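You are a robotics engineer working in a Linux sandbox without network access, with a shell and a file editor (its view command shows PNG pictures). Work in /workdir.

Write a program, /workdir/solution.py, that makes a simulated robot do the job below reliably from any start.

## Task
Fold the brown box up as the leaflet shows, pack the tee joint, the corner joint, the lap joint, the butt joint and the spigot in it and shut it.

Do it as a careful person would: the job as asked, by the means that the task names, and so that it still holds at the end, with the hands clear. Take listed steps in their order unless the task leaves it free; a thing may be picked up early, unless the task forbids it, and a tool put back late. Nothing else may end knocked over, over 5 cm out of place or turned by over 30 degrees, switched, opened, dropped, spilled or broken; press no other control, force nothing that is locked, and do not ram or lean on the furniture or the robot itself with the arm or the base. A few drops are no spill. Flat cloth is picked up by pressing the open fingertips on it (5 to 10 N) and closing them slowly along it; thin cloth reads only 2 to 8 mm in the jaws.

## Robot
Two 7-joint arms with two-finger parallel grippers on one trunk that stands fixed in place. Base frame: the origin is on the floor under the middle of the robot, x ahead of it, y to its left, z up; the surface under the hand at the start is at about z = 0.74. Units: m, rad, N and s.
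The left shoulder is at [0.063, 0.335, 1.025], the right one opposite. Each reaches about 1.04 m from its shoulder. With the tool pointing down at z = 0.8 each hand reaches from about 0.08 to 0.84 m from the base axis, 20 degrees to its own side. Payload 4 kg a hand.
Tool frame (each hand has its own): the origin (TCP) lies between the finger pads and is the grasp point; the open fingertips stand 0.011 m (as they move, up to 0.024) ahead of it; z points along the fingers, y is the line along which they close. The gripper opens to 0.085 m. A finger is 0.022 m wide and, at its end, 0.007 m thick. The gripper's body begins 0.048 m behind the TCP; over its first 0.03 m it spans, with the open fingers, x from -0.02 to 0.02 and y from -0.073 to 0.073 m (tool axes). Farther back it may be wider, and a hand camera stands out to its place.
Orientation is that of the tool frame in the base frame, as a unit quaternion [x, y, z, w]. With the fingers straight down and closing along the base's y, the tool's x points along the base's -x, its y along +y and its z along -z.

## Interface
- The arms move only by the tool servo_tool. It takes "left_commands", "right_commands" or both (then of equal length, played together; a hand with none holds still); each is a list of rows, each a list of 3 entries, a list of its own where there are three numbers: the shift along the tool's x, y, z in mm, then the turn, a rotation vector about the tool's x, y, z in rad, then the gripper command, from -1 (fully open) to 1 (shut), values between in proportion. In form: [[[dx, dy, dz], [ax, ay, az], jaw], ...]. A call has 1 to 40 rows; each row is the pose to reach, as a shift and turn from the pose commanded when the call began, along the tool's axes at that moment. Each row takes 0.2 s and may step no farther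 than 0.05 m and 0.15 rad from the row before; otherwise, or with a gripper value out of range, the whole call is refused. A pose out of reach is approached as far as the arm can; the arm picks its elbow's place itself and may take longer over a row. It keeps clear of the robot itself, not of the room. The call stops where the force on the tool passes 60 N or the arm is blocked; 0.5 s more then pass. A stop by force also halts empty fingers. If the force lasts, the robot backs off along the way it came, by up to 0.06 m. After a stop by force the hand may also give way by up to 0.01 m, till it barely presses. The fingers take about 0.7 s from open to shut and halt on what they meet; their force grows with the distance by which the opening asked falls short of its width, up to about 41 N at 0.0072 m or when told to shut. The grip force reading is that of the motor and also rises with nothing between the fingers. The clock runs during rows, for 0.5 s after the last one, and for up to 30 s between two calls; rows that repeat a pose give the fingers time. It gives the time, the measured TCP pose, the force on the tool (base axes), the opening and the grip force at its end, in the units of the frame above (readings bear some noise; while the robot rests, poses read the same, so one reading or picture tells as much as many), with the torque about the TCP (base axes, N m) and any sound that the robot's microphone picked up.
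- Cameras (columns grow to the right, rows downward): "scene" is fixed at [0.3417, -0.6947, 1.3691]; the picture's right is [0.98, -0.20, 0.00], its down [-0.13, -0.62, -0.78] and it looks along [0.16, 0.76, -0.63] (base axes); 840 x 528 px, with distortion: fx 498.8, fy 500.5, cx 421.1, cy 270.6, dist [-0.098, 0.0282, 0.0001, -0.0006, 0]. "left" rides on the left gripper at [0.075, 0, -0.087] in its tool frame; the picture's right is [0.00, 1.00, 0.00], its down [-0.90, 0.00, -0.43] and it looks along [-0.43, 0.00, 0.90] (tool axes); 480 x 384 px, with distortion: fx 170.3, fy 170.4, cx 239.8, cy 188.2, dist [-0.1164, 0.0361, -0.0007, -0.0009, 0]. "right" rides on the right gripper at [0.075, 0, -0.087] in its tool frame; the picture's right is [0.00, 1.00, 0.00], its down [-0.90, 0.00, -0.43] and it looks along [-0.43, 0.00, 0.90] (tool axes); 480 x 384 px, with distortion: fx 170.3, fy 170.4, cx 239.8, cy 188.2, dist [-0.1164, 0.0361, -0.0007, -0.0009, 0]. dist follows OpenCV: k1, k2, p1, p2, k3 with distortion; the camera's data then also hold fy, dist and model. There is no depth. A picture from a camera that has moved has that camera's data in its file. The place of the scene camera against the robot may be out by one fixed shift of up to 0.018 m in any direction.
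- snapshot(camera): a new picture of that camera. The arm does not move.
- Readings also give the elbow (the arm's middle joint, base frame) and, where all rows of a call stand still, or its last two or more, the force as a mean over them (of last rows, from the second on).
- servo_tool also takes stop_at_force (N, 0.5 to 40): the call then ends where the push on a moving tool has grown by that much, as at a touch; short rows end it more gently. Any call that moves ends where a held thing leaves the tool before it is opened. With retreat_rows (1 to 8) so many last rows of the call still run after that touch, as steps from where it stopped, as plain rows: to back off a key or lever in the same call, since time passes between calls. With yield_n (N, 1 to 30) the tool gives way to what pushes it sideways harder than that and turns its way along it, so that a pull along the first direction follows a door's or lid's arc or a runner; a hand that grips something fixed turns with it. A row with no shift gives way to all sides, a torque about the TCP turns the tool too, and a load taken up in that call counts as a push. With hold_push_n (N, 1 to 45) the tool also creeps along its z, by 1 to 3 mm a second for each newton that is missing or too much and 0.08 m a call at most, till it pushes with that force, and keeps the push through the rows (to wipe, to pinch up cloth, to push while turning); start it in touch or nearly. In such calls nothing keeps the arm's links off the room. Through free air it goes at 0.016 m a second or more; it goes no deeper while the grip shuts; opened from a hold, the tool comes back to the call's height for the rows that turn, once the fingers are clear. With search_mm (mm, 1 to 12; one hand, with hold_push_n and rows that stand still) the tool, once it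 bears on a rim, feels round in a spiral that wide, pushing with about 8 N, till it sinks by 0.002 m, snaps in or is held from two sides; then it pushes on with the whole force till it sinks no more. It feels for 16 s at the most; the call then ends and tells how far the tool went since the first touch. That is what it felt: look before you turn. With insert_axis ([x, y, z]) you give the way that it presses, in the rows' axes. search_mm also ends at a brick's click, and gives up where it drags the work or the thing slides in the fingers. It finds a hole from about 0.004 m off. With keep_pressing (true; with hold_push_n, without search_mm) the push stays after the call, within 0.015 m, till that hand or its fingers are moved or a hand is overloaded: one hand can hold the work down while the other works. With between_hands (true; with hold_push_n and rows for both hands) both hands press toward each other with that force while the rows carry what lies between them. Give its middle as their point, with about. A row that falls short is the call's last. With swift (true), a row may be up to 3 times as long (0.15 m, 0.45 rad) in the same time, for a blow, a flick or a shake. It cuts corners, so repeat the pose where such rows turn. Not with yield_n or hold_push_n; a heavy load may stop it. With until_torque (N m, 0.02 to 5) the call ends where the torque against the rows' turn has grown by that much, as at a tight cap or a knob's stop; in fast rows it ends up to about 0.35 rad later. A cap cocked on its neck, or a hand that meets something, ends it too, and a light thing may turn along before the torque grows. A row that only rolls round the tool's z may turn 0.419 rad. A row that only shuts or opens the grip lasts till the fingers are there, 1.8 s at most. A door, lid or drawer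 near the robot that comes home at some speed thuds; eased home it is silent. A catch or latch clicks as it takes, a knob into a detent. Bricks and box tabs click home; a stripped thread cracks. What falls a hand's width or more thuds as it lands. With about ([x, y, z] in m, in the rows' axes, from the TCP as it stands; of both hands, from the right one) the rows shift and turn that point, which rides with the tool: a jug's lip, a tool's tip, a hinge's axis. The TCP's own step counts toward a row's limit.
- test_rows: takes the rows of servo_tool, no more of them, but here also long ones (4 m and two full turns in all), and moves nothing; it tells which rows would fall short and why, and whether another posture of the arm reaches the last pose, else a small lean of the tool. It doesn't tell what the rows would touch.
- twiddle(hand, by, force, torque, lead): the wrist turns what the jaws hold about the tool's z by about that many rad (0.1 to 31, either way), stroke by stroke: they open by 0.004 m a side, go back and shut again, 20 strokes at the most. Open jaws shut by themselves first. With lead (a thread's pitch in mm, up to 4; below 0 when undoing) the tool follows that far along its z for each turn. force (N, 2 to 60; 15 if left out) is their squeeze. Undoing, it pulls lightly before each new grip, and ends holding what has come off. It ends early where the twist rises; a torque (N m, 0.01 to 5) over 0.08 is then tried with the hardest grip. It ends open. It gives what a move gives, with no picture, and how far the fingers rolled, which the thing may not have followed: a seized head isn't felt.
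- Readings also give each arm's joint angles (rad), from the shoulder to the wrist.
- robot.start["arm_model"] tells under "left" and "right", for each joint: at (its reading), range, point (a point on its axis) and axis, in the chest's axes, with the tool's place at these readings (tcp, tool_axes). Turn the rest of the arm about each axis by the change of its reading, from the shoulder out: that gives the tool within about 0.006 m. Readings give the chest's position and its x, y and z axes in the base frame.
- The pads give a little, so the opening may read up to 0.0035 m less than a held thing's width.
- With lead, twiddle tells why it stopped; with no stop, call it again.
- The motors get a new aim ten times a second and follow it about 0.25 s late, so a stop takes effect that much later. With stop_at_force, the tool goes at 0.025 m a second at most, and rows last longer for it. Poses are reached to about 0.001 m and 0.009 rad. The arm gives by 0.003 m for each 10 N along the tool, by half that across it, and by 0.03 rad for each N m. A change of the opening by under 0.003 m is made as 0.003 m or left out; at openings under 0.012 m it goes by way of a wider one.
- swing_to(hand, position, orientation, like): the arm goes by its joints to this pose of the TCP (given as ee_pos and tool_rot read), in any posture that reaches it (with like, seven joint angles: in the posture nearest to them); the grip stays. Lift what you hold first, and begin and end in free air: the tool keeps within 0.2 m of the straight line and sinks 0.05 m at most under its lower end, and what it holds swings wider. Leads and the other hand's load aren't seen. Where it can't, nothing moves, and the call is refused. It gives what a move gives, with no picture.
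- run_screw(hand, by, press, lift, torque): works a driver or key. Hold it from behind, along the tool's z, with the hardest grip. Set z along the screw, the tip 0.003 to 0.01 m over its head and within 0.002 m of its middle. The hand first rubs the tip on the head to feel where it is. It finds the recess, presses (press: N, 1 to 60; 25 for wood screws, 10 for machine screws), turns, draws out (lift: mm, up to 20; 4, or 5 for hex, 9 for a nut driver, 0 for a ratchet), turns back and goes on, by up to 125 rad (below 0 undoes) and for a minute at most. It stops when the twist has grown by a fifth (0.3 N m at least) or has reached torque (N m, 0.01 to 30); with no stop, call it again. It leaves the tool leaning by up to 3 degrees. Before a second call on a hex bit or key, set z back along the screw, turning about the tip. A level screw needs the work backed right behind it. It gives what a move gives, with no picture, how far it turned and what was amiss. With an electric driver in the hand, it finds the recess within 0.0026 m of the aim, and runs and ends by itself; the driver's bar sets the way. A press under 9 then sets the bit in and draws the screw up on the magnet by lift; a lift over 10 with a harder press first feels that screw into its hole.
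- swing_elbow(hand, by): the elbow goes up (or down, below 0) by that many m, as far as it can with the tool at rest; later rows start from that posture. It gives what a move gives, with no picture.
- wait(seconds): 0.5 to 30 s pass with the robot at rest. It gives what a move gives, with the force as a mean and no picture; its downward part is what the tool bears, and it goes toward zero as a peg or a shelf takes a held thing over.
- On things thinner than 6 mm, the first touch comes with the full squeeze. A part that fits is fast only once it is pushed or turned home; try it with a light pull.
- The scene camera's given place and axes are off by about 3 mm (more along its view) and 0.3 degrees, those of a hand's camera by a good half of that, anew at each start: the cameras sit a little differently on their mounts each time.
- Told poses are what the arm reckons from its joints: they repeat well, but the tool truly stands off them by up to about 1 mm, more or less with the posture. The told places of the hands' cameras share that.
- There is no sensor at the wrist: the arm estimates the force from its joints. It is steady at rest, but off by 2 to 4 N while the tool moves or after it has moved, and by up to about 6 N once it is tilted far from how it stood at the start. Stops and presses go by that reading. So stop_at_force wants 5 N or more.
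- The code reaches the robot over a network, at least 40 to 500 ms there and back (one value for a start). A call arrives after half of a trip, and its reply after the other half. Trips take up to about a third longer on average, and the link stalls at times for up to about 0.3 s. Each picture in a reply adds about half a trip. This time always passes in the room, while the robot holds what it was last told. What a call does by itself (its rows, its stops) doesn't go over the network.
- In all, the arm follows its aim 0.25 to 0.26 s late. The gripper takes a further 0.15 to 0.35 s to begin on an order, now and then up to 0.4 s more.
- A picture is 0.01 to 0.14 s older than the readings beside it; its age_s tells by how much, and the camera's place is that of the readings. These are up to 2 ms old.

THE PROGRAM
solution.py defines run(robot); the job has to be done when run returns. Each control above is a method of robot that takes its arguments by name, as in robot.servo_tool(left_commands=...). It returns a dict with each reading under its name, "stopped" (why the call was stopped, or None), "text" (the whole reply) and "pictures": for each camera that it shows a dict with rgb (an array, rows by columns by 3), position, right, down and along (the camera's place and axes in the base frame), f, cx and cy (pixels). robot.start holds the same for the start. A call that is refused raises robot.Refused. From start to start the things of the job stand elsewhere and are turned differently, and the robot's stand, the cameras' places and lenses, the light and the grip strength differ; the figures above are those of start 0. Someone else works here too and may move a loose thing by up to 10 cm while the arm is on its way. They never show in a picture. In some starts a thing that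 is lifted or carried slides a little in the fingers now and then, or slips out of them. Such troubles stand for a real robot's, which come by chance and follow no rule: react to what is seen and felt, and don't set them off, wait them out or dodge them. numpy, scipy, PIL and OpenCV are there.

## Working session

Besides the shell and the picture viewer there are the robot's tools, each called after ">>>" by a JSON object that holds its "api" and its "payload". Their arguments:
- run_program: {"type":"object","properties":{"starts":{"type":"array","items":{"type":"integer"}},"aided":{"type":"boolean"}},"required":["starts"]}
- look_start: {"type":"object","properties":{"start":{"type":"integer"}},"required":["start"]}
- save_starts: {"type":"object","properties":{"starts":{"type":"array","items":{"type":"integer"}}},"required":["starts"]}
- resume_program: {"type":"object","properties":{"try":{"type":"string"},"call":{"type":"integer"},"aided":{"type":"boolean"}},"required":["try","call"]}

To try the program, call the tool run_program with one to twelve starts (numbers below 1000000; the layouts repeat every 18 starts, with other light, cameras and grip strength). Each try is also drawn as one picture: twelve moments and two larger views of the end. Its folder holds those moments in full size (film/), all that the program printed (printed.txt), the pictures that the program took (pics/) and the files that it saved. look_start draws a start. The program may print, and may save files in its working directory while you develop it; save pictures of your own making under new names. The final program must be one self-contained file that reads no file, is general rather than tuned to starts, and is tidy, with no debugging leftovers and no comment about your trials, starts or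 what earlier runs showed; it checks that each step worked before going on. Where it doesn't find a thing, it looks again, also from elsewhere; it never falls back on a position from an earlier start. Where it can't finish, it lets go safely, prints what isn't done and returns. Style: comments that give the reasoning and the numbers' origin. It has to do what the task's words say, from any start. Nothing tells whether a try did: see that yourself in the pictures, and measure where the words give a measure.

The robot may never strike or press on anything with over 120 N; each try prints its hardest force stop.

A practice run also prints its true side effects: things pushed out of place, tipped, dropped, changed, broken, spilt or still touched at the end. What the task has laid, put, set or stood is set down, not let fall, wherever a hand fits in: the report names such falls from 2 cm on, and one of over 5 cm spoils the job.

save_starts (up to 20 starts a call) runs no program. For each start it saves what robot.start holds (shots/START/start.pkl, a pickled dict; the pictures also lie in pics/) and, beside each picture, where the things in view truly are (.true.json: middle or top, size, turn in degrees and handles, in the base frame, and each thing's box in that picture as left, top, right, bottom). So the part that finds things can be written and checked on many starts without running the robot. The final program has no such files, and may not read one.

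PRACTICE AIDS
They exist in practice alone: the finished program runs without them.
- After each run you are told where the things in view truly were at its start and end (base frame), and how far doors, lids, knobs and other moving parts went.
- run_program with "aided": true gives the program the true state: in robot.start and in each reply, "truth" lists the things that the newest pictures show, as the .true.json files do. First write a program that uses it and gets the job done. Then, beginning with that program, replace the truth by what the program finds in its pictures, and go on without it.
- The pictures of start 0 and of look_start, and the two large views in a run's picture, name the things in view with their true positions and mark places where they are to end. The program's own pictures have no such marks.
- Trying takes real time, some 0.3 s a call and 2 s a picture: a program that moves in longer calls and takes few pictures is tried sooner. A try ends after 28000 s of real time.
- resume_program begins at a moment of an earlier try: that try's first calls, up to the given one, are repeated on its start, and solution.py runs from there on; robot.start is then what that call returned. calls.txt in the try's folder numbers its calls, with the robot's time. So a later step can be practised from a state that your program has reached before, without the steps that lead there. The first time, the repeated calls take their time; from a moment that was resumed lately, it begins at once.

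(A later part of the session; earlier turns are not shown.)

```bash
cd /workdir && sed -n 1,420p solution.py
```

```text
"""Fold the brown mailer box, pack the five weld samples in it and shut it.

Lengths are in mm and angles in degrees, except at the robot's interface.

The box frame has its origin on the table under the middle of the box's base; y points to the
lid and x to the right. The blank is first turned so that its lid points away from the robot.
Every fold is then a fixed path in that frame, and the hand cameras find the frame anew
and check the result between the folds.

Creased card springs back: a crease stays elastic up to about 14 degrees, and beyond that it
comes to rest at about 0.6 of the angle at which it was held for some seconds. A panel that
has to stand by itself is therefore bent to about 160 degrees and held there.
"""
import contextlib
import itertools
import math

import cv2
import numpy as np
from scipy.optimize import least_squares, linear_sum_assignment
from scipy.spatial.transform import Rotation

SIDE = {'right': 1, 'left': -1}          # sign of the box's x on each hand's side
OTHER = {'right': 'left', 'left': 'right'}
REACH = 720         # from the shoulder to the wrist, a little short of the stretched arm
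NEAREST = 255       # the same, with the elbow bent nearly to its stop


class Hitch(Exception):
    """Something was seen or felt that should not be; the step can be tried again."""


class Unfinished(Exception):
    """A step has failed, and trying it again has not helped."""


def sind(angle):
    return math.sin(math.radians(angle))


def cosd(angle):
    return math.cos(math.radians(angle))


def wrap(angle, period=360):
    return (angle + period / 2) % period - period / 2


def turn(x=0.0, y=0.0, z=0.0):
    """The matrix of a rotation vector given in degrees."""
    return Rotation.from_rotvec(np.radians([x, y, z])).as_matrix()


def shoulder(hand):
    """Its place from above, as the robot's data give it; it is 1025 over the floor."""
    return np.array([63, -SIDE[hand] * 335])


def from_shoulder(hand, point):
    return np.asarray(point)[:2] - shoulder(hand)


def bearing(hand, point):
    x, y = from_shoulder(hand, point)
    return math.degrees(math.atan2(y, x))


def in_reach(hand, point):
    """With the fingers down on the table, the wrist is about level with the shoulder."""
    return NEAREST < np.linalg.norm(from_shoulder(hand, point)) < REACH - 5


def own_hand(point):
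    return 'left' if point[1] > 0 else 'right'


def hand_for(point):
    own = own_hand(point)
    return OTHER[own] if in_reach(OTHER[own], point) and not in_reach(own, point) else own


# --------------------------------------------------------------------------------------
# The blank, as measured in rectified pictures of it
# --------------------------------------------------------------------------------------

CARD = 3.0          # thickness; the hinges lie in the middle of the card
HALF_X = 101.6      # middle of the base to the hinges of the sides
HALF_Y = 71.7       # middle of the base to the hinges of the front and back walls
WALL = 48.0         # height of the walls
EAR_Y = 68.2        # middle of the base to the hinges of the ears
LID_X = 97.0        # middle of the lid to the hinges of its wings
LID = 133.0         # depth of the lid
WING = 40.5         # width of a wing
FLAP = 39.0         # depth of the tuck flap
INNER = 52.0        # top of the front wall to the free edge of the inner wall
TOP = WALL + CARD   # height of the finished box


def make_panels():
    """name: (parent, a point on the hinge, the way from the hinge across the panel, outline)

    The box can lie on its base or on its back wall, so each of the two has an angle to the table.
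    """
    def both(*half):
        return [*half, *((-x, y) for x, y in reversed(half))]

    top, lid, edge = HALF_Y + WALL, HALF_Y + WALL + LID, HALF_X + WALL
    rim = top + 6.6
    panels = {
        'base': (None, (0, HALF_Y), (0, -1), both((HALF_X, -HALF_Y), (HALF_X, HALF_Y))),
        'front': ('base', (0, -HALF_Y), (0, -1), both((HALF_X, -top), (HALF_X, -HALF_Y))),
        'rim': ('front', (0, -top), (0, -1), both((98, -rim), (98, -top))),
        'inner': ('rim', (0, -rim), (0, -1), both((95.5, -top - INNER), (98, -rim))),
        'back': (None, (0, HALF_Y), (0, 1), both((HALF_X, HALF_Y), (HALF_X, top))),
        'lid': ('back', (0, top), (0, 1), both((LID_X, top), (LID_X, lid))),
        'flap': ('lid', (0, lid), (0, 1), both((91.5, lid), (80.5, lid + FLAP))),
    }
    for hand, s in SIDE.items():
        def own(*points):
            return [(s * x, y) for x, y in points]

        side = hand + ' side'
        panels[side] = ('base', (s * HALF_X, 0), (s, 0),
                        own((HALF_X, -EAR_Y), (edge, -EAR_Y), (edge, EAR_Y), (HALF_X, EAR_Y)))
        for name, e, end in (('back', 1, 123), ('front', -1, 126.6)):
            panels[f'{hand} {name} ear'] = (side, (0, e * EAR_Y), (0, e), own(
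                (104, e * EAR_Y), (148, e * EAR_Y), (148, e * (end - 20)), (138, e * end), (104, e * end)))
        panels[hand + ' wing'] = ('lid', (s * LID_X, 0), (s, 0), own(
            (LID_X, 122), (108, 128), (117, 137), (127, 150), (LID_X + WING, 171),
            (LID_X + WING, 229), (LID_X, 245.5)))
        panels[hand + ' tab'] = ('inner', (0, -rim), (0, -1), own((39, -175), (73, -175), (73, -160), (39, -160)))
    return panels


PANELS = make_panels()


class Frame:
    """An upright frame on the table; heading is the bearing of its y from the robot's x."""

    def __init__(self, x, y, z, heading):
        self.origin = np.array([x, y, z], float)
        self.heading = heading
        self.axes = turn(z=heading - 90)

    def world(self, points):
        return self.origin + np.asarray(points, float) @ self.axes.T

    def local(self, points):
        return (np.asarray(points, float) - self.origin) @ self.axes

    def shifted(self, x, y, turned=0):
        return Frame(*self.world((x, y, 0)), self.heading + turned)

    def pose(self, hand, at, cam=90, lean=(0, 0), gap=0, touch=(0, 0)):
        """The hand's pose that puts a point of the fingertips at `at`.

        cam is the side on which the hand's camera rides: 0 toward y, 90 outward, -90 inward
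        and -180 toward -y. lean tips the wrist toward x and y. gap is the opening. touch is
        the offset of the touching point from the middle between the tips, along x and y.
        """
        lean = self.axes[:2, :2] @ lean
        offset = turn(-lean[1], lean[0]) @ self.axes @ [*touch, -tip_ahead(gap)]
        return np.array([*(self.world(at) - offset), self.heading - SIDE[hand] * cam, *lean, gap])


def tip_ahead(gap):
    """How far the fingertips stand ahead of the TCP: they ride on links 57.5 long, which
    gives the 11 (open) to 24 (shut) of the gripper's data."""
    return math.sqrt(57.5 ** 2 - (gap / 2 - 5.7) ** 2) - 33.4


def corners(box, folds):
    """Each panel's corners, on both faces, in the base frame, with the hinges at `folds`."""
    placed, found = {None: (box.axes, box.origin)}, {}
    for name, (parent, hinge, across, outline) in PANELS.items():
        axes, origin = placed[parent]
        angle = folds.get(name, 0)
        if angle:
            fold, pivot = turn(across[1] * angle, -across[0] * angle), np.array([*hinge, CARD / 2])
            axes, origin = axes @ fold, origin + axes @ (pivot - fold @ pivot)
        placed[name] = axes, origin
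        found[name] = origin + np.array([(x, y, z) for z in (0, CARD) for x, y in outline]) @ axes.T
    return found


def tray_point(base, y, z):
    """Box (y, z) of a point of the tray when that is tipped up about the back wall's hinge."""
    hinge = np.array([HALF_Y, CARD / 2])
    return hinge + turn(z=-base)[:2, :2] @ ([y, z] - hinge)


def lid_point(back, lid, along, off=0.0):
    """Box (y, z) of a point `along` the lid from its hinge and `off` it to the outside."""
    slope = back + lid
    return np.array([HALF_Y + WALL * cosd(back) + along * cosd(slope) + off * sind(slope),
                     CARD / 2 + WALL * sind(back) + along * sind(slope) - off * cosd(slope)])


# --------------------------------------------------------------------------------------
# Seeing
# --------------------------------------------------------------------------------------

# On a scale of warmth from the blue table (0) to the brown card (1), bare steel reads about
# 0.42 and the sheen of the lamps on the table up to 0.25.
IS_TABLE, IS_STEEL, IS_CARD = 0.25, 0.42, 0.7


class Camera:
    """What is learnt about one hand camera: its colour cast and the error of its mount."""

    def __init__(self):
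        self.table, self.card = None, None      # log(red / blue) of the two
        self.mount = np.zeros(6)                # shift and turn in the camera's own axes


class Picture:
    """A snapshot, freed of lens distortion."""

    def __init__(self, shot, camera):
        self.camera = camera
        self.position = np.array(shot['position'], float) * 1000
        self.axes = np.array([shot['right'], shot['down'], shot['along']], float).T
        self.f, self.middle = shot['f'], np.array([shot['cx'], shot['cy']])
        lens = np.array([[self.f, 0, shot['cx']], [0, shot.get('fy', self.f), shot['cy']], [0, 0, 1]])
        ideal = np.array([[self.f, 0, shot['cx']], [0, self.f, shot['cy']], [0, 0, 1]])
        rgb = np.asarray(shot['rgb'], np.float32)
        maps = cv2.initUndistortRectifyMap(lens, np.array(shot.get('dist', [0.0] * 5), float), None,
                                           ideal, rgb.shape[1::-1], cv2.CV_32FC1)
        rgb = cv2.remap(cv2.GaussianBlur(rgb, (0, 0), 0.6), *maps, cv2.INTER_LINEAR,
                        borderMode=cv2.BORDER_REPLICATE)
        self.red, self.blue = rgb[..., 0] + 8, rgb[..., 2] + 8      # 8 levels damp the grain in shadows
        self.chroma = np.log(self.red / self.blue)

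    def warmth(self):
        """A lamp's glint burns out the colour of steel; the matt table never gets that bright."""
        warmth = (self.chroma - self.camera.table) / (self.camera.card - self.camera.table)
        return np.where(self.red > 250, np.maximum(warmth, IS_STEEL), warmth)

    def place(self):
        mount = self.camera.mount
        return self.position + self.axes @ mount[:3], self.axes @ turn(*mount[3:])

    def project(self, points):
        """Pixels of points in the base frame; those behind the camera land far outside."""
        position, axes = self.place()
        seen = (points - position) @ axes
        return self.middle + self.f * seen[..., :2] / np.maximum(seen[..., 2:], 5)

    def on_plane(self, pixels, z):
        """Where the rays through pixels meet the level z."""
        position, axes = self.place()
        flat = (np.asarray(pixels, float) - self.middle) / self.f
        rays = np.concatenate([flat, np.ones_like(flat[..., :1])], -1) @ axes.T
        return position + rays * (z - position[2]) / np.minimum(rays[..., 2:], -1e-3)

    def cover(self, solids):
        """The mask of the pixels that convex solids, given by their corners, cover."""
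        mask = np.zeros(self.chroma.shape, np.uint8)
        for points in solids:
            hull = cv2.convexHull(np.round(self.project(points) * 8).astype(np.int32))
            cv2.fillConvexPoly(mask, hull, 1, shift=3)
        return mask


def values_at(image, pixels):
    """The image's values at pixels (an array of rows x columns x 2); NaN outside it."""
    pixels = pixels.astype(np.float32)
    return cv2.remap(image.astype(np.float32), pixels[..., 0], pixels[..., 1], cv2.INTER_LINEAR,
                     borderMode=cv2.BORDER_CONSTANT, borderValue=math.nan)


def find_edges(picture, solids, reach):
    """Match the model's outline to steps from card to table, up to `reach` pixels from it.

    A match is: the numbers of the two corners that the outline runs between, the share of
    the way from one to the other, the outward normal, and the pixel of the step. Asking for
    card on one side and table on the other leaves out fingers, samples, floor and shadows.
    """
    ends, shares, normals, pixels, first = [], [], [], [], 0
    position, axes = picture.place()
    for points in solids:
        seen, depth = picture.project(points), (points - position) @ axes[:, 2]
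        hull = cv2.convexHull(seen.astype(np.float32), returnPoints=False)[:, 0]
        for a, b in zip(hull, np.roll(hull, -1)):
            run = seen[b] - seen[a]
            length = np.linalg.norm(run)
            if length < 7 or min(depth[a], depth[b]) < 30:
                continue
            for part in np.arange(3, length - 3, 3) / length:
                ends.append((first + a, first + b))
                shares.append(part * depth[a] / (part * depth[a] + (1 - part) * depth[b]))
                normals.append(np.array([run[1], -run[0]]) / length)
                pixels.append(seen[a] + part * run)
        first += len(points)
    ends, shares = np.array(ends, int).reshape(-1, 2), np.array(shares)
    normals, pixels = np.reshape(normals, (-1, 2)), np.reshape(pixels, (-1, 2))
    if not len(ends):
        return ends, shares, normals, pixels
    offsets = np.arange(-reach - 3, reach + 3.1, 0.5)
    lines = pixels[:, None] + offsets[:, None] * normals[:, None]
    exposed = np.all(values_at(picture.cover(solids), lines[:, (offsets >= 2) & (offsets <= 4)]) < 0.5, 1)
    warmth = values_at(picture.warmth(), lines)
    # Red less the table's share of blue mixes linearly in a blurred edge, unlike the warmth.
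    brown = values_at(picture.red - math.exp(picture.camera.table) * picture.blue, lines)
    fall = np.nan_to_num(brown[:, 3:-7] - brown[:, 7:-3])       # over 2 pixels, 3 from the line's ends
    steps = fall[:, 1:-1] * ((warmth[:, :-12] > IS_CARD) & (warmth[:, 12:] < IS_TABLE + 0.1))
    rows, best = np.arange(len(ends)), steps.argmax(1)
    before, peak, after = (fall[rows, best + k] for k in range(3))
    good = exposed & (steps[rows, best] > 8) & (peak >= before) & (peak > after)
    fine = 0.25 * (before - after) / np.minimum(before - 2 * peak + after, -1e-6)
    pixels = pixels + (offsets[best + 6] + fine)[:, None] * normals
    return ends[good], shares[good], normals[good], pixels[good]


def fit_box(pictures, box, folds, free=(), calibrate=False, reaches=(8, 4, 2)):
    """Fit the box's place, and the hinges named in `free`, to its outline in the pictures.

    With calibrate the cameras' mounts are fitted too, which takes views from all round.
    Returns the frame, the hinge angles and the number of outline points that agree.
    """
    cameras = list({id(p.camera): p.camera for p in pictures}.values()) if calibrate else []
    start = np.array([*box.origin[:2], box.heading, *(folds.get(name, 0) for name in free), *[0] * 6 * len(cameras)])
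    # Loose priors keep what no edge shows where it was; the mounts' are the cameras' stated errors.
    spread = np.array([30, 30, 10, *[15] * len(free), *([1, 1, 1, 0.1, 0.1, 0.1] * len(cameras))])

    def model(values):
        for camera, mount in zip(cameras, values[3 + len(free):].reshape(-1, 6)):
            camera.mount = mount
        return Frame(*values[:2], box.origin[2], values[2]), {**folds, **dict(zip(free, values[3:]))}

    def misses(values):
        points = np.vstack(list(corners(*model(values)).values()))
        across = [((p.project(points[ends[:, 0]] + shares[:, None] * np.diff(points[ends], axis=1)[:, 0])
                    - pixels) * normals).sum(1) for p, (ends, shares, normals, pixels) in zip(pictures, edges)]
        return np.concatenate([*across, (values - start) / spread])

    values = start
    for reach in reaches:
        solids = list(corners(*model(values)).values())
        edges = [find_edges(p, solids, reach) for p in pictures]
        values = least_squares(misses, values, loss='soft_l1', f_scale=reach / 4, x_scale=spread, max_nfev=20).x
    agree = int((abs(misses(values)[:-len(values)]) < 1).sum())
    return *model(values), agree


def bare_share(pictures, box, folds):
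    """In how many of a thousand pixels well inside the model's outline the table shows."""
    solids = corners(box, folds).values()
    inside = np.concatenate([p.warmth()[cv2.erode(p.cover(solids), disc(5)) > 0] for p in pictures])
    return round(1000 * np.mean(inside < IS_TABLE))


def hinge_angles(pictures, box, folds, names):
    """The folds, with these hinges at the angles at which the model covers card and spares table."""
    votes = []
    for p in pictures:
        warmth = p.warmth()
        votes.append(0.5 * (warmth > IS_CARD) - (warmth < IS_TABLE))    # the floor can pass for card

    def score(option):
        solids = corners(box, option).values()
        return sum(vote[p.cover(solids) > 0].sum() for p, vote in zip(pictures, votes))

    # Until it is swept in, an ear is splayed outward by the fold of its side.
    angles = itertools.product(*(range(-36 if name.endswith('ear') else 0, 91, 6) for name in names))
    return max(({**folds, **dict(zip(names, option))} for option in angles), key=score)


class Plan:
    """The table from above, put together from what `solids` do not hide in several pictures."""

    CELL = 2.5
    XS, YS = np.arange(100, 1000, CELL), np.arange(-600, 600, CELL)     # all that the hands reach

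    def __init__(self, pictures, z, solids=()):
        self.z = z
        self.points = np.stack([*np.meshgrid(self.XS, self.YS, indexing='ij'),
                                np.full((len(self.XS), len(self.YS)), z + 6)], -1)
        pixels = [p.project(self.points) for p in pictures]
        self.learn_colours(pictures, pixels)
        # Fingers, sheen and tall things hide the table in some views, and steel mirrors it in
        # one or two. The value a third of the way up from the coldest is proof against both.
        views = np.sort([values_at(np.where(p.cover(solids), math.nan, p.warmth()), at)
                         for p, at in zip(pictures, pixels)], axis=0)
        third = np.isfinite(views).sum(0, keepdims=True) // 3
        warmth = np.take_along_axis(views, third, 0)[0]
        self.table, self.card, self.hidden = warmth < IS_TABLE - 0.05, warmth > IS_CARD, np.isnan(warmth)

    def learn_colours(self, pictures, pixels):
        """In front of the robot the commonest cold colour is the table, and the warm one the card."""
        near = (abs(self.points[..., 0] - 550) < 170) & (abs(self.points[..., 1]) < 400)
        for camera in {p.camera for p in pictures if p.camera.table is None}:
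            seen = np.concatenate([values_at(p.chroma, at)[near]
                                   for p, at in zip(pictures, pixels) if p.camera is camera])
            seen = seen[~np.isnan(seen)]
            middle = np.percentile(seen, [5, 95]).mean()
            camera.table = np.percentile(seen[seen < middle], 35)       # under the sheen
            camera.card = np.median(seen[seen > middle + 0.15])

    def cells(self, points):
        """(column, row) of points in the base frame."""
        return np.round((np.asarray(points)[..., 1::-1] - [self.YS[0], self.XS[0]]) / self.CELL).astype(np.int32)

    def footprint(self, box, folds, margin=0, above=0, below=math.inf):
        """The mask of the cells under the panels whose tops are between two heights."""
        mask = np.zeros(self.table.shape, np.uint8)
        for points in corners(box, folds).values():
            if above < points[:, 2].max() - self.z < below:
                cv2.fillConvexPoly(mask, cv2.convexHull(self.cells(points)), 1)
        return self.grown(mask, margin)

    def at(self, values, points):
        """A map's values at points; beyond the map, those of its border."""
        cells = np.clip(self.cells(points), 0, (len(self.YS) - 1, len(self.XS) - 1))
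        return values[cells[..., 1], cells[..., 0]]

    def grown(self, mask, margin):
        return cv2.distanceTransform(np.uint8(mask == 0), cv2.DIST_L2, 5) <= margin / self.CELL
```

```bash
cd /workdir && cat src/d_folding.py
```

```text
# --------------------------------------------------------------------------------------
# Turning and sliding the box
# --------------------------------------------------------------------------------------

def work_places(bench):
    """Where the box stands for folding the tray, for its back wall and lid, and for packing and shutting.

    The hands work best 450 mm from the robot, and at the lid they are nearer their limit, so
    the box then comes closer and toward the right arm. What a finger presses on must be over
    the table, and the lid's end (292 mm) and the finger behind it must clear the leaflet.
    """
    tray = min(max(450, bench.edge + 132), bench.leaflet - 305)
    flaps = min(max(390, bench.edge + 25), bench.leaflet - 335)
    rest = max(390, bench.edge + 50)
    return [Frame(x, y, bench.arms.table, 0) for x, y in ((tray, 0), (flaps, -60), (rest, -60))]


def between(start, end, stride):
    """Frames from start to end, `stride` mm or a quarter as many degrees apart."""
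    shift, angle = end.origin - start.origin, end.heading - start.heading
    count = int(max(np.linalg.norm(shift), 4 * abs(angle)) / stride) + 1
    return [Frame(*(start.origin + shift * k / count), start.heading + angle * k / count) for k in range(count + 1)]


def turning_plan(bench):
    """The moves that bring the flat blank to the tray's place.

    The blank is too flat to grip, so two shut hands clamp it by opposite edges, across or
    along it. Both lines pass through its middle, 60 mm up the box's y. The line between the
    hands can slant only so far before one runs out of reach, so a long turn takes up to
    three moves. A move is the line's angle to the box's x, half its length, and the middle's frames.
    """
    middle, moves = Frame(*bench.box.world((0, 60, 0)), wrap(bench.box.heading)), []
    while len(moves) < 4 and (middle.heading or not moves):
        options = []
        for angle, span, limit in ((0, HALF_X + WALL, 60), (90, HALF_Y + WALL + INNER + 60, 38)):
            slant = wrap(middle.heading - angle, 180)
            short, line = slant - middle.heading, Frame(*middle.origin, slant)
            awkward = sum(not in_reach(hand, line.world((s * (span + 20), 0, 0))) for hand, s in SIDE.items())
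            heading = float(np.clip(short, -limit, limit)) - short
            options.append((abs(slant) > limit + 12, awkward, abs(heading), heading, -short, span))
        *_, heading, angle, span = min(options)
        x = min(max(450, bench.edge + 180), bench.leaflet - 270)      # the blank sweeps 245 mm round
        end = Frame(x, 0, bench.arms.table, heading) if heading else work_places(bench)[0].shifted(0, 60)
        moves.append((angle, span, between(middle, end, 12)))
        middle = end
    return moves


def clamp_and_turn(bench):
    arms = bench.arms
    angle, span, frames = turning_plan(bench)[0]
    lines = [frame.shifted(0, 0, -angle) for frame in frames]

    def at(line, hand, out, z=0.3):
        return line.pose(hand, (SIDE[hand] * (span + out), 0, z), -90, touch=(-SIDE[hand] * 11, 0))

    arms.travel({hand: at(lines[0], hand, 9, 30) for hand in SIDE})
    # 4 mm too far make 6 N: enough to drag the blank, too little to buckle it.
    arms.go({hand: [at(lines[0], hand, 9), at(lines[0], hand, -4)] for hand in SIDE}, step=6)
    arms.go({hand: [at(line, hand, -4) for line in lines] for hand in SIDE})
    arms.go({hand: [at(lines[-1], hand, 0), at(lines[-1], hand, 7, 2)] for hand in SIDE})


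def stands_at(box, place, within=10):
    return np.linalg.norm(box.origin - place.origin) < within and abs(wrap(box.heading - place.heading)) < 3


def slide(bench, place):
    """Pinch the locked front wall, set the tray down if it is tipped up, and slide the box."""
    def pinch(box, base, z, gap):
        return with_gap(box.pose('left', (-35, *tray_point(base, -68.4, z)), 90, (0, base), 10), gap)

    arms, box, base = bench.arms, bench.box, bench.folds.get('base', 0)
    arms.travel({'left': pinch(box, base, 68, 30), 'right': place.pose('right', (200, 0, 190), gap=85)}, 200)
    arms.go({'left': [pinch(box, base, 20, 30)]}, step=20)
    arms.go({'left': [pinch(box, base, 20, 0)] * 5})
    check_pinch(arms, 'left', 6, 14)
    arms.go({'left': [pinch(box, angle, 20, 0) for angle in np.arange(base, 0, -3)]
             + [pinch(frame, 0, 20, 0) for frame in between(box, place, 10)]})
    bench.box = place
    bench.folds.update(base=0, back=bench.folds.get('back', 0) + base)
    arms.go({'left': [pinch(place, 0, 20, 30)] * 5})


def check_pinch(arms, hand, least, most):
    if not least < arms.width(hand) < most:
        raise Hitch(f'the {hand} hand reads {arms.width(hand):.0f} mm, not {least} to {most}')


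# --------------------------------------------------------------------------------------
# Folding
# --------------------------------------------------------------------------------------

def holding(box, hand, at, lean=18):
    """A shut hand that touches the flat card at `at`, leaning out of the other's way."""
    return box.pose(hand, (*at, CARD), 90, (SIDE[hand] * lean, 0), 0, (SIDE[hand] * 11, 0))


def holding_base(box):
    """The knuckles bulge 63 mm out along the closing line. Turned this way, they let the front wall by."""
    return box.pose('left', (-32, 20, CARD), 0, (-15, 10), 0, (-7, 11))


def hold_down(arms, hand, pose, depth):
    arms.travel({hand: moved(pose, z=8)}, 80)
    arms.go({hand: [pose, arms.pressing(hand, pose, depth)]}, step=6)


class Crease:
    """Folds a flat panel over its hinge with the pad of the outer finger of a half-open hand."""

    GAP = 40

    def __init__(self, bench, hand, name, hinge, depth):
        self.bench, self.arms, self.hand, self.name = bench, bench.arms, hand, name
        self.hinge, self.across, self.depth = np.array(hinge), np.array(PANELS[name][2]), depth
        self.radius = depth - 8.5       # where the fingertip bears on the panel

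    def at(self, x, z):
        """The fingertip x from the hinge and z over the table, leaning a little outward."""
        return self.bench.box.pose(self.hand, (*(self.hinge + self.across * x), z), 0 if self.across[0] else 90,
                                   self.across * 8, self.GAP, self.across * self.GAP / 2)

    def arc(self, angle, extra=0):
        r, half = self.radius + extra, CARD / 2
        return self.at(r * cosd(angle) + half * sind(angle), half + r * sind(angle) - half * cosd(angle))

    def lift(self, hold, lean=18, squeeze=15, press=18):
        """Get the fingertip under the panel's edge while the other hand holds the card down.

        No finger fits under flat card. But pressed against the edge (`squeeze` mm give
        about 20 N), the pad takes it up by friction; the edge then stays up by a finger's thickness.
        """
        arms, hand, other, depth = self.arms, self.hand, OTHER[self.hand], self.depth
        held, rise = holding(self.bench.box, other, hold, lean), 0.56 * depth
        brace = self.bench.box.axes[:2, :2] @ self.across * 4       # against the squeeze
        arms.travel({other: moved(held, z=8), hand: self.at(depth + 8, 8)})
        edge = [self.at(depth + 7, 3), self.at(depth + 6, -1.5), self.at(depth - squeeze, -1.5)]
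        arms.go({other: [held, moved(arms.pressing(other, held, press), *brace)], hand: edge}, step=6)
        if np.linalg.norm(arms.miss(hand)[:2]) > 4:     # else an earlier try has left the panel raised
            arms.go({hand: [self.at(math.sqrt(depth ** 2 - z ** 2) - squeeze, z)
                            for z in np.arange(0.5, rise + 1, 2.4)]})
            if np.linalg.norm(arms.miss(hand)[:2]) < 4:
                raise Hitch(f'the finger has slipped off the {self.name}')
            arms.go({hand: [self.at(depth - 8, rise - 4), self.at(depth + 2, rise - 8), self.at(depth + 3, 1.5)]})

    def bend(self, top):
        under = [self.at(self.depth - 4, 1.5), self.at(self.radius, 1.5)]
        self.arms.go({self.hand: under + [self.arc(a) for a in (*range(7, 50, 7), *range(60, top, 13), top)]})

    def release(self, top, dwell):
        """Let the crease set, then follow the panel back so that it does not snap."""
        self.arms.wait(dwell)
        clear = 0.4 * top
        self.arms.go({self.hand: [self.arc(a, 1) for a in np.arange(top - 20, clear + 10, -20)]
                      + [self.arc(clear, 3), self.arc(clear, 32)]})


def fold_side(bench, hand):
    s = SIDE[hand]
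    crease = Crease(bench, hand, hand + ' side', (s * HALF_X, 0), WALL)
    crease.lift((-s * 50, 0))
    crease.bend(162)
    crease.release(162, 12)


def fold_ears(bench, hand):
    """Sweep each ear of a standing side round to the inside, nearly flat against the side.

    The back ear goes first. It tips the side out a little, which lifts the front ear over the slot in the base.
    """
    arms, box, s = bench.arms, bench.box, SIDE[hand]
    hold_down(arms, OTHER[hand], holding(box, OTHER[hand], (-s * 40, 0)), 13)
    for end in (1, -1):
        def at(x, y, z=9):
            return box.pose(hand, (s * x, end * y, z))

        arms.travel({hand: at(148, 110)}, 80)
        arms.go({hand: [at(*point) for point in ((120, 111), (100, 112), (82, 111), (68, 104), (57, 90), (52, 72),
                                                 (54, 54), (62, 40), (73, 32), (84, 29), (84, 29))]}, step=20)
        arms.go({hand: [at(70, 32), at(55, 38, 30), at(50, 40, 70)]})


def square_sides(bench):
    """Bending the ears has pushed the sides out a little: push them back just past upright."""
    def at(hand, x):
        return bench.box.pose(hand, (SIDE[hand] * x, 0, 25), touch=(-SIDE[hand] * 11, 0))

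    bench.arms.travel({hand: at(hand, 125) for hand in SIDE}, 80)
    bench.arms.go({hand: [at(hand, x) for x in (110, 101, 101, 112)] for hand in SIDE}, step=8)


def start_front(bench):
    """Crease the inner wall, pinch it, and raise the front wall by it, so that both stay half up."""
    arms, box, top = bench.arms, bench.box, HALF_Y + WALL

    def closing(z, gap):        # the outer finger stays on the upright inner wall
        return box.pose('right', (22, -top - CARD / 2, z), gap=gap, touch=(0, -gap / 2))

    def pinch(front, slope, gap=0, out=28):
        at = (22, -HALF_Y - WALL * cosd(front) - out * cosd(slope), CARD / 2 + WALL * sind(front) + out * sind(slope))
        return with_gap(box.pose('right', at, 90, (0, slope - 90), gap or CARD), gap)

    crease = Crease(bench, 'right', 'inner', (22, -top), INNER - 0.6)
    crease.lift((-15, -top - 1), lean=28, squeeze=14, press=19)
    hold_down(arms, 'left', holding_base(box), 17)
    crease.bend(125)
    arms.go({'right': [crease.arc(90)]})
    arms.go({'right': [closing(38, 34), closing(34, 26), closing(32, 18), closing(30, 10), closing(30, 6)]
             + [pinch(0, 90)] * 3})
    check_pinch(arms, 'right', 1.5, 8)
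    arms.go({'right': [pinch(85 * k / 14, 90 + 2 * k) for k in range(1, 15)]})
    arms.go({'right': [pinch(60, 118), pinch(42, 115)] + [pinch(42, 115, 40)] * 3 + [pinch(42, 115, 40, 70)]})


def front_finger(box, y, z):
    """The shut right hand at the front wall, over the right tab."""
    return box.pose('right', (52, y, z), 90, (6, 0))


def astride(box, gap, y=-73.5, z=20):
    """The left hand across the front wall, over the left tab; y is that of the outer finger's pad."""
    return box.pose('left', (-56, y, z), gap=gap, touch=(0, -gap / 2))


def roll_front(bench):
    """Stand the front wall up, roll the inner wall over the ears, and pinch the two together."""
    arms, box = bench.arms, bench.box

    def finger(*points, step=10):
        arms.go({'right': [front_finger(box, *point) for point in points]}, step)

    hold_down(arms, 'left', holding_base(box), 17)
    arms.travel({'right': front_finger(box, -165, 5)}, 130)
    finger((-128, 5), (-112, 22), (-95, 34), (-84, 40))
    # Once its crease has relaxed, a finger on the level inner wall keeps the front wall up
    # without pushing the box along, and the left hand is free.
    arms.wait(8)
    finger((-84, 50), (-80, 59), (-70, 63), (-58, 61), (-44, 55))
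    if arms.miss('right')[2] > 6:
        raise Hitch('the inner wall has not rolled over')
    arms.go({'left': [arms.above('left', holding_base(box), 100), astride(box, 85, -89, 80), astride(box, 85, -89),
                      astride(box, 85, -80), astride(box, 85)]}, step=25)
    if np.linalg.norm(arms.miss('left')) > 5:
        raise Hitch('the left hand has not got astride the walls')
    # The inner wall must slope steeply before it is pinched, or its edge would jam on the pad.
    finger((-37, 48), (-35, 40), (-37, 35), (-40, 29), (-42, 25), step=6)
    arms.go({'left': [astride(box, gap) for gap in (70, 55, 44, 36, 36)]}, step=8)
    finger((-33, 30), (-33, 56))
    arms.go({'left': [astride(box, 30, z=17), astride(box, 24, z=14), *[with_gap(astride(box, 15, z=12), 0)] * 5]},
            step=8)
    check_pinch(arms, 'left', 6, 26)


def bear_on_rim(bench, force):
    """Press the inner wall down. All the force must go into it and none into the front wall, so the
    fingertip lies against its face, and the finger's shoulder, 5 mm farther up, bears on its top."""
    arms, box = bench.arms, bench.box
    if not 40 < arms.pose('right')[2] - front_finger(box, 0, 0)[2] < 51.3:      # slipped off, or above the top
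        way = ((-50, 56), (-50, 52), (-64, 52), (-69, 32))
        arms.go({'right': [arms.pose('right'), *(front_finger(box, *point) for point in way)]}, step=5)
    more = np.clip((force - np.linalg.norm(arms.force('right'))) / arms.STIFFNESS, -14, 10)
    push = box.axes @ [0, -0.2 * more, -more]       # the loaded arm gives toward the lid, off the wall
    arms.go({'right': [moved(arms.aim['right'], *push)] * 2}, step=3)


def click_front(bench):
    """Click the inner wall's tabs into the base. With the stiff, narrow rim to be folded too, that
    takes about 50 N, close to the 60 N at which the robot stops."""
    arms, pinch, wanted = bench.arms, with_gap(astride(bench.box, 10, z=12), 0), bench.arms.clicks + 2
    for _ in range(8):
        # The pinch holds the tabs over their slots, but its friction takes much of the push.
        # So the left hand bears down too, and then eases its grip.
        with contextlib.suppress(Hitch):        # a stop by force costs only the round
            arms.go({'left': [pinch] * 5})
            if arms.width('left') > 11:         # the tabs may be wedged on the base, beside the slots
                bear_on_rim(bench, 25)
            bear_on_rim(bench, 53)
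            arms.go({'left': ([arms.pressing('left', pinch, 16)] * 3 + [pinch]) * 2}, step=8)
            bear_on_rim(bench, 53)
            arms.go({'left': [with_gap(pinch, 13)] * 5})
        if arms.clicks >= wanted:
            break
        arms.wait(3)        # the rim's crease relaxes
    arms.go({'right': [arms.pose('right'), moved(arms.pose('right'), z=50)]}, step=15)
    arms.go({'left': [with_gap(pinch, 30)] * 4})


def swing_tray(bench):
    """Fold the back wall. No finger gets under the long, flat lid, so the wall is held on the table and
    the tray is swung up over it. The box then stays on its lid, which is where the lid's flaps are creased."""
    arms, box = bench.arms, bench.box

    def on_front(base, press):      # in line with the other hand, lest the box spin
        at = (0, *tray_point(base, press - HALF_Y - CARD / 2, 32))
        return box.pose('left', at, -180, (-8, base / 18 - 5), touch=(-7, 11))

    held = box.pose('right', (0, 114, CARD), 0, (8, 32), touch=(7, 11))
    arms.travel({'left': on_front(0, -8), 'right': moved(held, z=8)})
    arms.go({'right': [held, arms.pressing('right', held, 18)]}, step=6)
    # The fingertip takes the wall along by friction; 4 mm too far make about 10 N.
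    arms.go({'left': [on_front(0, 0), *(on_front(base, 4) for base in range(0, 91, 3))]})
    arms.wait(10)
    arms.go({'left': [*(on_front(base, 3) for base in range(86, 51, -4)), on_front(52, -15)]})


def crease_flap(bench):
    """The tuck flap gets only half its fold now: a hand has to bear on it to shut the lid."""
    crease = Crease(bench, 'right', 'flap', (25, HALF_Y + WALL + LID), FLAP)
    crease.lift((-30, 195), lean=22, squeeze=16, press=20)
    crease.bend(115)
    crease.release(115, 0)


def crease_wing(bench, hand):
    """The wings must stand a few degrees past upright to go down inside the sides."""
    s = SIDE[hand]
    crease = Crease(bench, hand, hand + ' wing', (s * LID_X, 200), WING + 0.5)
    crease.lift((-s * 45, 200), squeeze=14)
    crease.bend(158)
    bench.arms.go({hand: [moved(crease.arc(158), z=-3)]})
    crease.release(158, 8)


def steadying(box, back, gap):
    """The left hand on the front wall, `back` from its grip, leaning far out of the lid's way."""
    at = (-66 - back * sind(42), -68.4, 36 + back * cosd(42))
    return with_gap(box.pose('left', at, 90, (-42, 0), gap or 10), gap)


def steady_box(bench):
    arms, box = bench.arms, bench.box
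    arms.travel({'left': steadying(box, 70, 26)}, 200)
    arms.go({'left': [steadying(box, 0, 26)]}, step=25)
    arms.go({'left': [steadying(box, 0, 0)] * 5 + [moved(steadying(box, 0, 0), z=-3)]})
    check_pinch(arms, 'left', 6, 14)


def shut_lid(bench):
    """The right hand pushes the lid up and over; the left tucks the flap in and presses the lid home."""
    arms, box = bench.arms, bench.box
    start, rest = min(bench.folds['back'], 50) - 4, min(bench.folds['flap'], 62)      # as far as they spring back

    def behind_lid(back, lean, overlap=30, off=0):      # the finger's side bears on the lid's far edge
        y, z = lid_point(back, 0, LID + 1.5, 1.5) - overlap * np.array([sind(lean), cosd(lean)])
        return box.pose('right', (50, y + off, z), 0, (0, lean), touch=(0, -11))

    def on_lid(back, lid, along, lean):
        return box.pose('right', (50, *lid_point(back, lid, along, 1.5)), 0, lean, touch=(0, -11))

    def behind_box(y, z=42):
        return box.pose('right', (-15, y, z), 0, (5, 25), touch=(0, -11))

    def on_flap(lid, flap, push=0, sink=0, clear=0, gap=62):
        """The near fingertip is on the flap, 23 mm from its hinge, the far one `clear` of the lid."""
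        slope = 90 + lid + flap
        y, z = lid_point(90, lid, LID) + turn(z=slope)[:2, :2] @ [23, -CARD / 2]
        tilt = math.degrees(math.asin((23 * sind(flap) + CARD / 2 * (1 - cosd(flap)) + clear) / gap)) - (90 - lid)
        return box.pose('left', (-20, y + push, z - sink), 90, (-8, -tilt), gap, (0, -gap / 2))

    def pressing_lid(lid, y, z=55, sink=3, gap=62):
        """The near fingertip slides out over the front wall as the far one bears on the lid."""
        far = TOP + (HALF_Y - y - gap) * math.tan(math.radians(90 - lid)) - sink
        return box.pose('left', (-20, y, z), 90, (-8, -math.degrees(math.asin((far - z) / gap))), gap, (0, -gap / 2))

    steady_box(bench)
    arms.travel({'right': behind_lid(start, 4, 25, 14)}, 240)
    arms.go({'right': [behind_lid(a, np.clip(a - 40, 4, 25)) for a in np.arange(start, 66, 4)]
             + [on_lid(a, 0, 104, (0, 25)) for a in range(70, 91, 5)]
             + [on_lid(91, a, 104 + a / 8, (0.45 * a, 25 - a / 2.5)) for a in range(4, 49, 4)]})
    # At 48 degrees the flap is still clear of the front wall. The left hand goes round the wing and takes over.
    round_wing = box.pose('left', (-150, -50, 160), 90, (-20, -8), 62)
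    arms.go({'left': [*[steadying(box, 0, 16)] * 3, steadying(box, 70, 16), round_wing, on_flap(48, rest, 0, -14, 12)]},
            step=30)
    arms.go({'left': [on_flap(48 + 4 * k, rest + (62 - rest) * k / 4, 0, min(k, 1), 12 - 2.75 * k) for k in range(5)]},
            step=8)
    # The flap has to be bent past square to get behind the inner wall. That pushes the box
    # away, so the right hand now backs it.
    arms.go({'right': [moved(on_lid(91, 48, 80, (20, 20)), z=15), behind_box(95, 100), behind_box(90), behind_box(73)]},
            step=25)
    arms.go({'left': [on_flap(64 + k, 62 + 8 * k, 1.2 * k, 2) for k in range(1, 6) for _ in range(2)],
             'right': [behind_box(73 - 1.2 * k) for k in range(1, 6) for _ in range(2)]})
    arms.go({'left': [on_flap(a, 103, 6, 2) for a in range(70, 79)]})
    arms.go({'left': [pressing_lid(81, -57, 54), pressing_lid(83, -61), pressing_lid(85, -66), pressing_lid(86, -71),
                      pressing_lid(87, -77), pressing_lid(88, -85), pressing_lid(89, -95, sink=5),
                      pressing_lid(90, -100, sink=8)]}, step=5)
    arms.wait(10)       # the hinge of the lid has to set
    arms.go({'right': [behind_box(85), behind_box(100, 200)]}, step=10)
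    arms.go({'left': [pressing_lid(90, -100, 65, -10), pressing_lid(90, -100, 150, -95)]}, step=10)


def seat_rim(bench):
    """Each pinch has let the inner wall's tabs ride up a little in their slots, so press the rim level.
    A push first brings the front wall to a known place, well inside the table's edge lest the box tip."""
    arms, front = bench.arms, -HALF_Y - CARD / 2
    box = bench.box.shifted(0, max(bench.edge + 15 - front - bench.box.origin[0], 10))

    def finger(box, y, z):
        return box.pose('left', (0, y, z), -180, touch=(0, 11))

    on_rim = finger(box, front + 17, TOP)
    arms.travel({'left': finger(bench.box, front - 14, 30)}, 130)
    push = [finger(box, front, 30), finger(box, front - 6, 30), finger(box, front - 6, 60)]
    press = [moved(on_rim, z=9), on_rim, *[arms.pressing('left', on_rim, 17)] * 5, on_rim, moved(on_rim, z=9)]
    arms.go({'left': push + press}, step=6)
    bench.box = box
```

```bash
cd /workdir && ls runs | tail -5; ls runs/094* ; d=$(ls -d runs/094*/*326* 2>/dev/null); echo $d; ls $d | head; cat $d/printed.txt
```

```text
094_start315
094_start316
094_start317
094_start326
094_start338
runs/094_start310:
calls.txt
film
film.png
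pics
printed.txt
solution.py

runs/094_start311:
calls.txt
film
film.png
pics
printed.txt
solution.py

runs/094_start312:
calls.txt
film
film.png
pics
printed.txt
solution.py

runs/094_start313:
calls.txt
film
film.png
pics
printed.txt
solution.py

runs/094_start314:
calls.txt
film
film.png
pics
printed.txt
solution.py

runs/094_start315:
calls.txt
film
film.png
pics
printed.txt
solution.py

runs/094_start316:
calls.txt
film
film.png
pics
printed.txt
solution.py

runs/094_start317:
calls.txt
film
film.png
pics
printed.txt
solution.py

runs/094_start326:
calls.txt
film
film.png
pics
printed.txt
solution.py

runs/094_start338:
calls.txt
film
film.png
pics
printed.txt
solution.py

__pycache__
dev
pics
runs
shots
solution.py
src
start0cat: /printed.txt: No such file or directory
```

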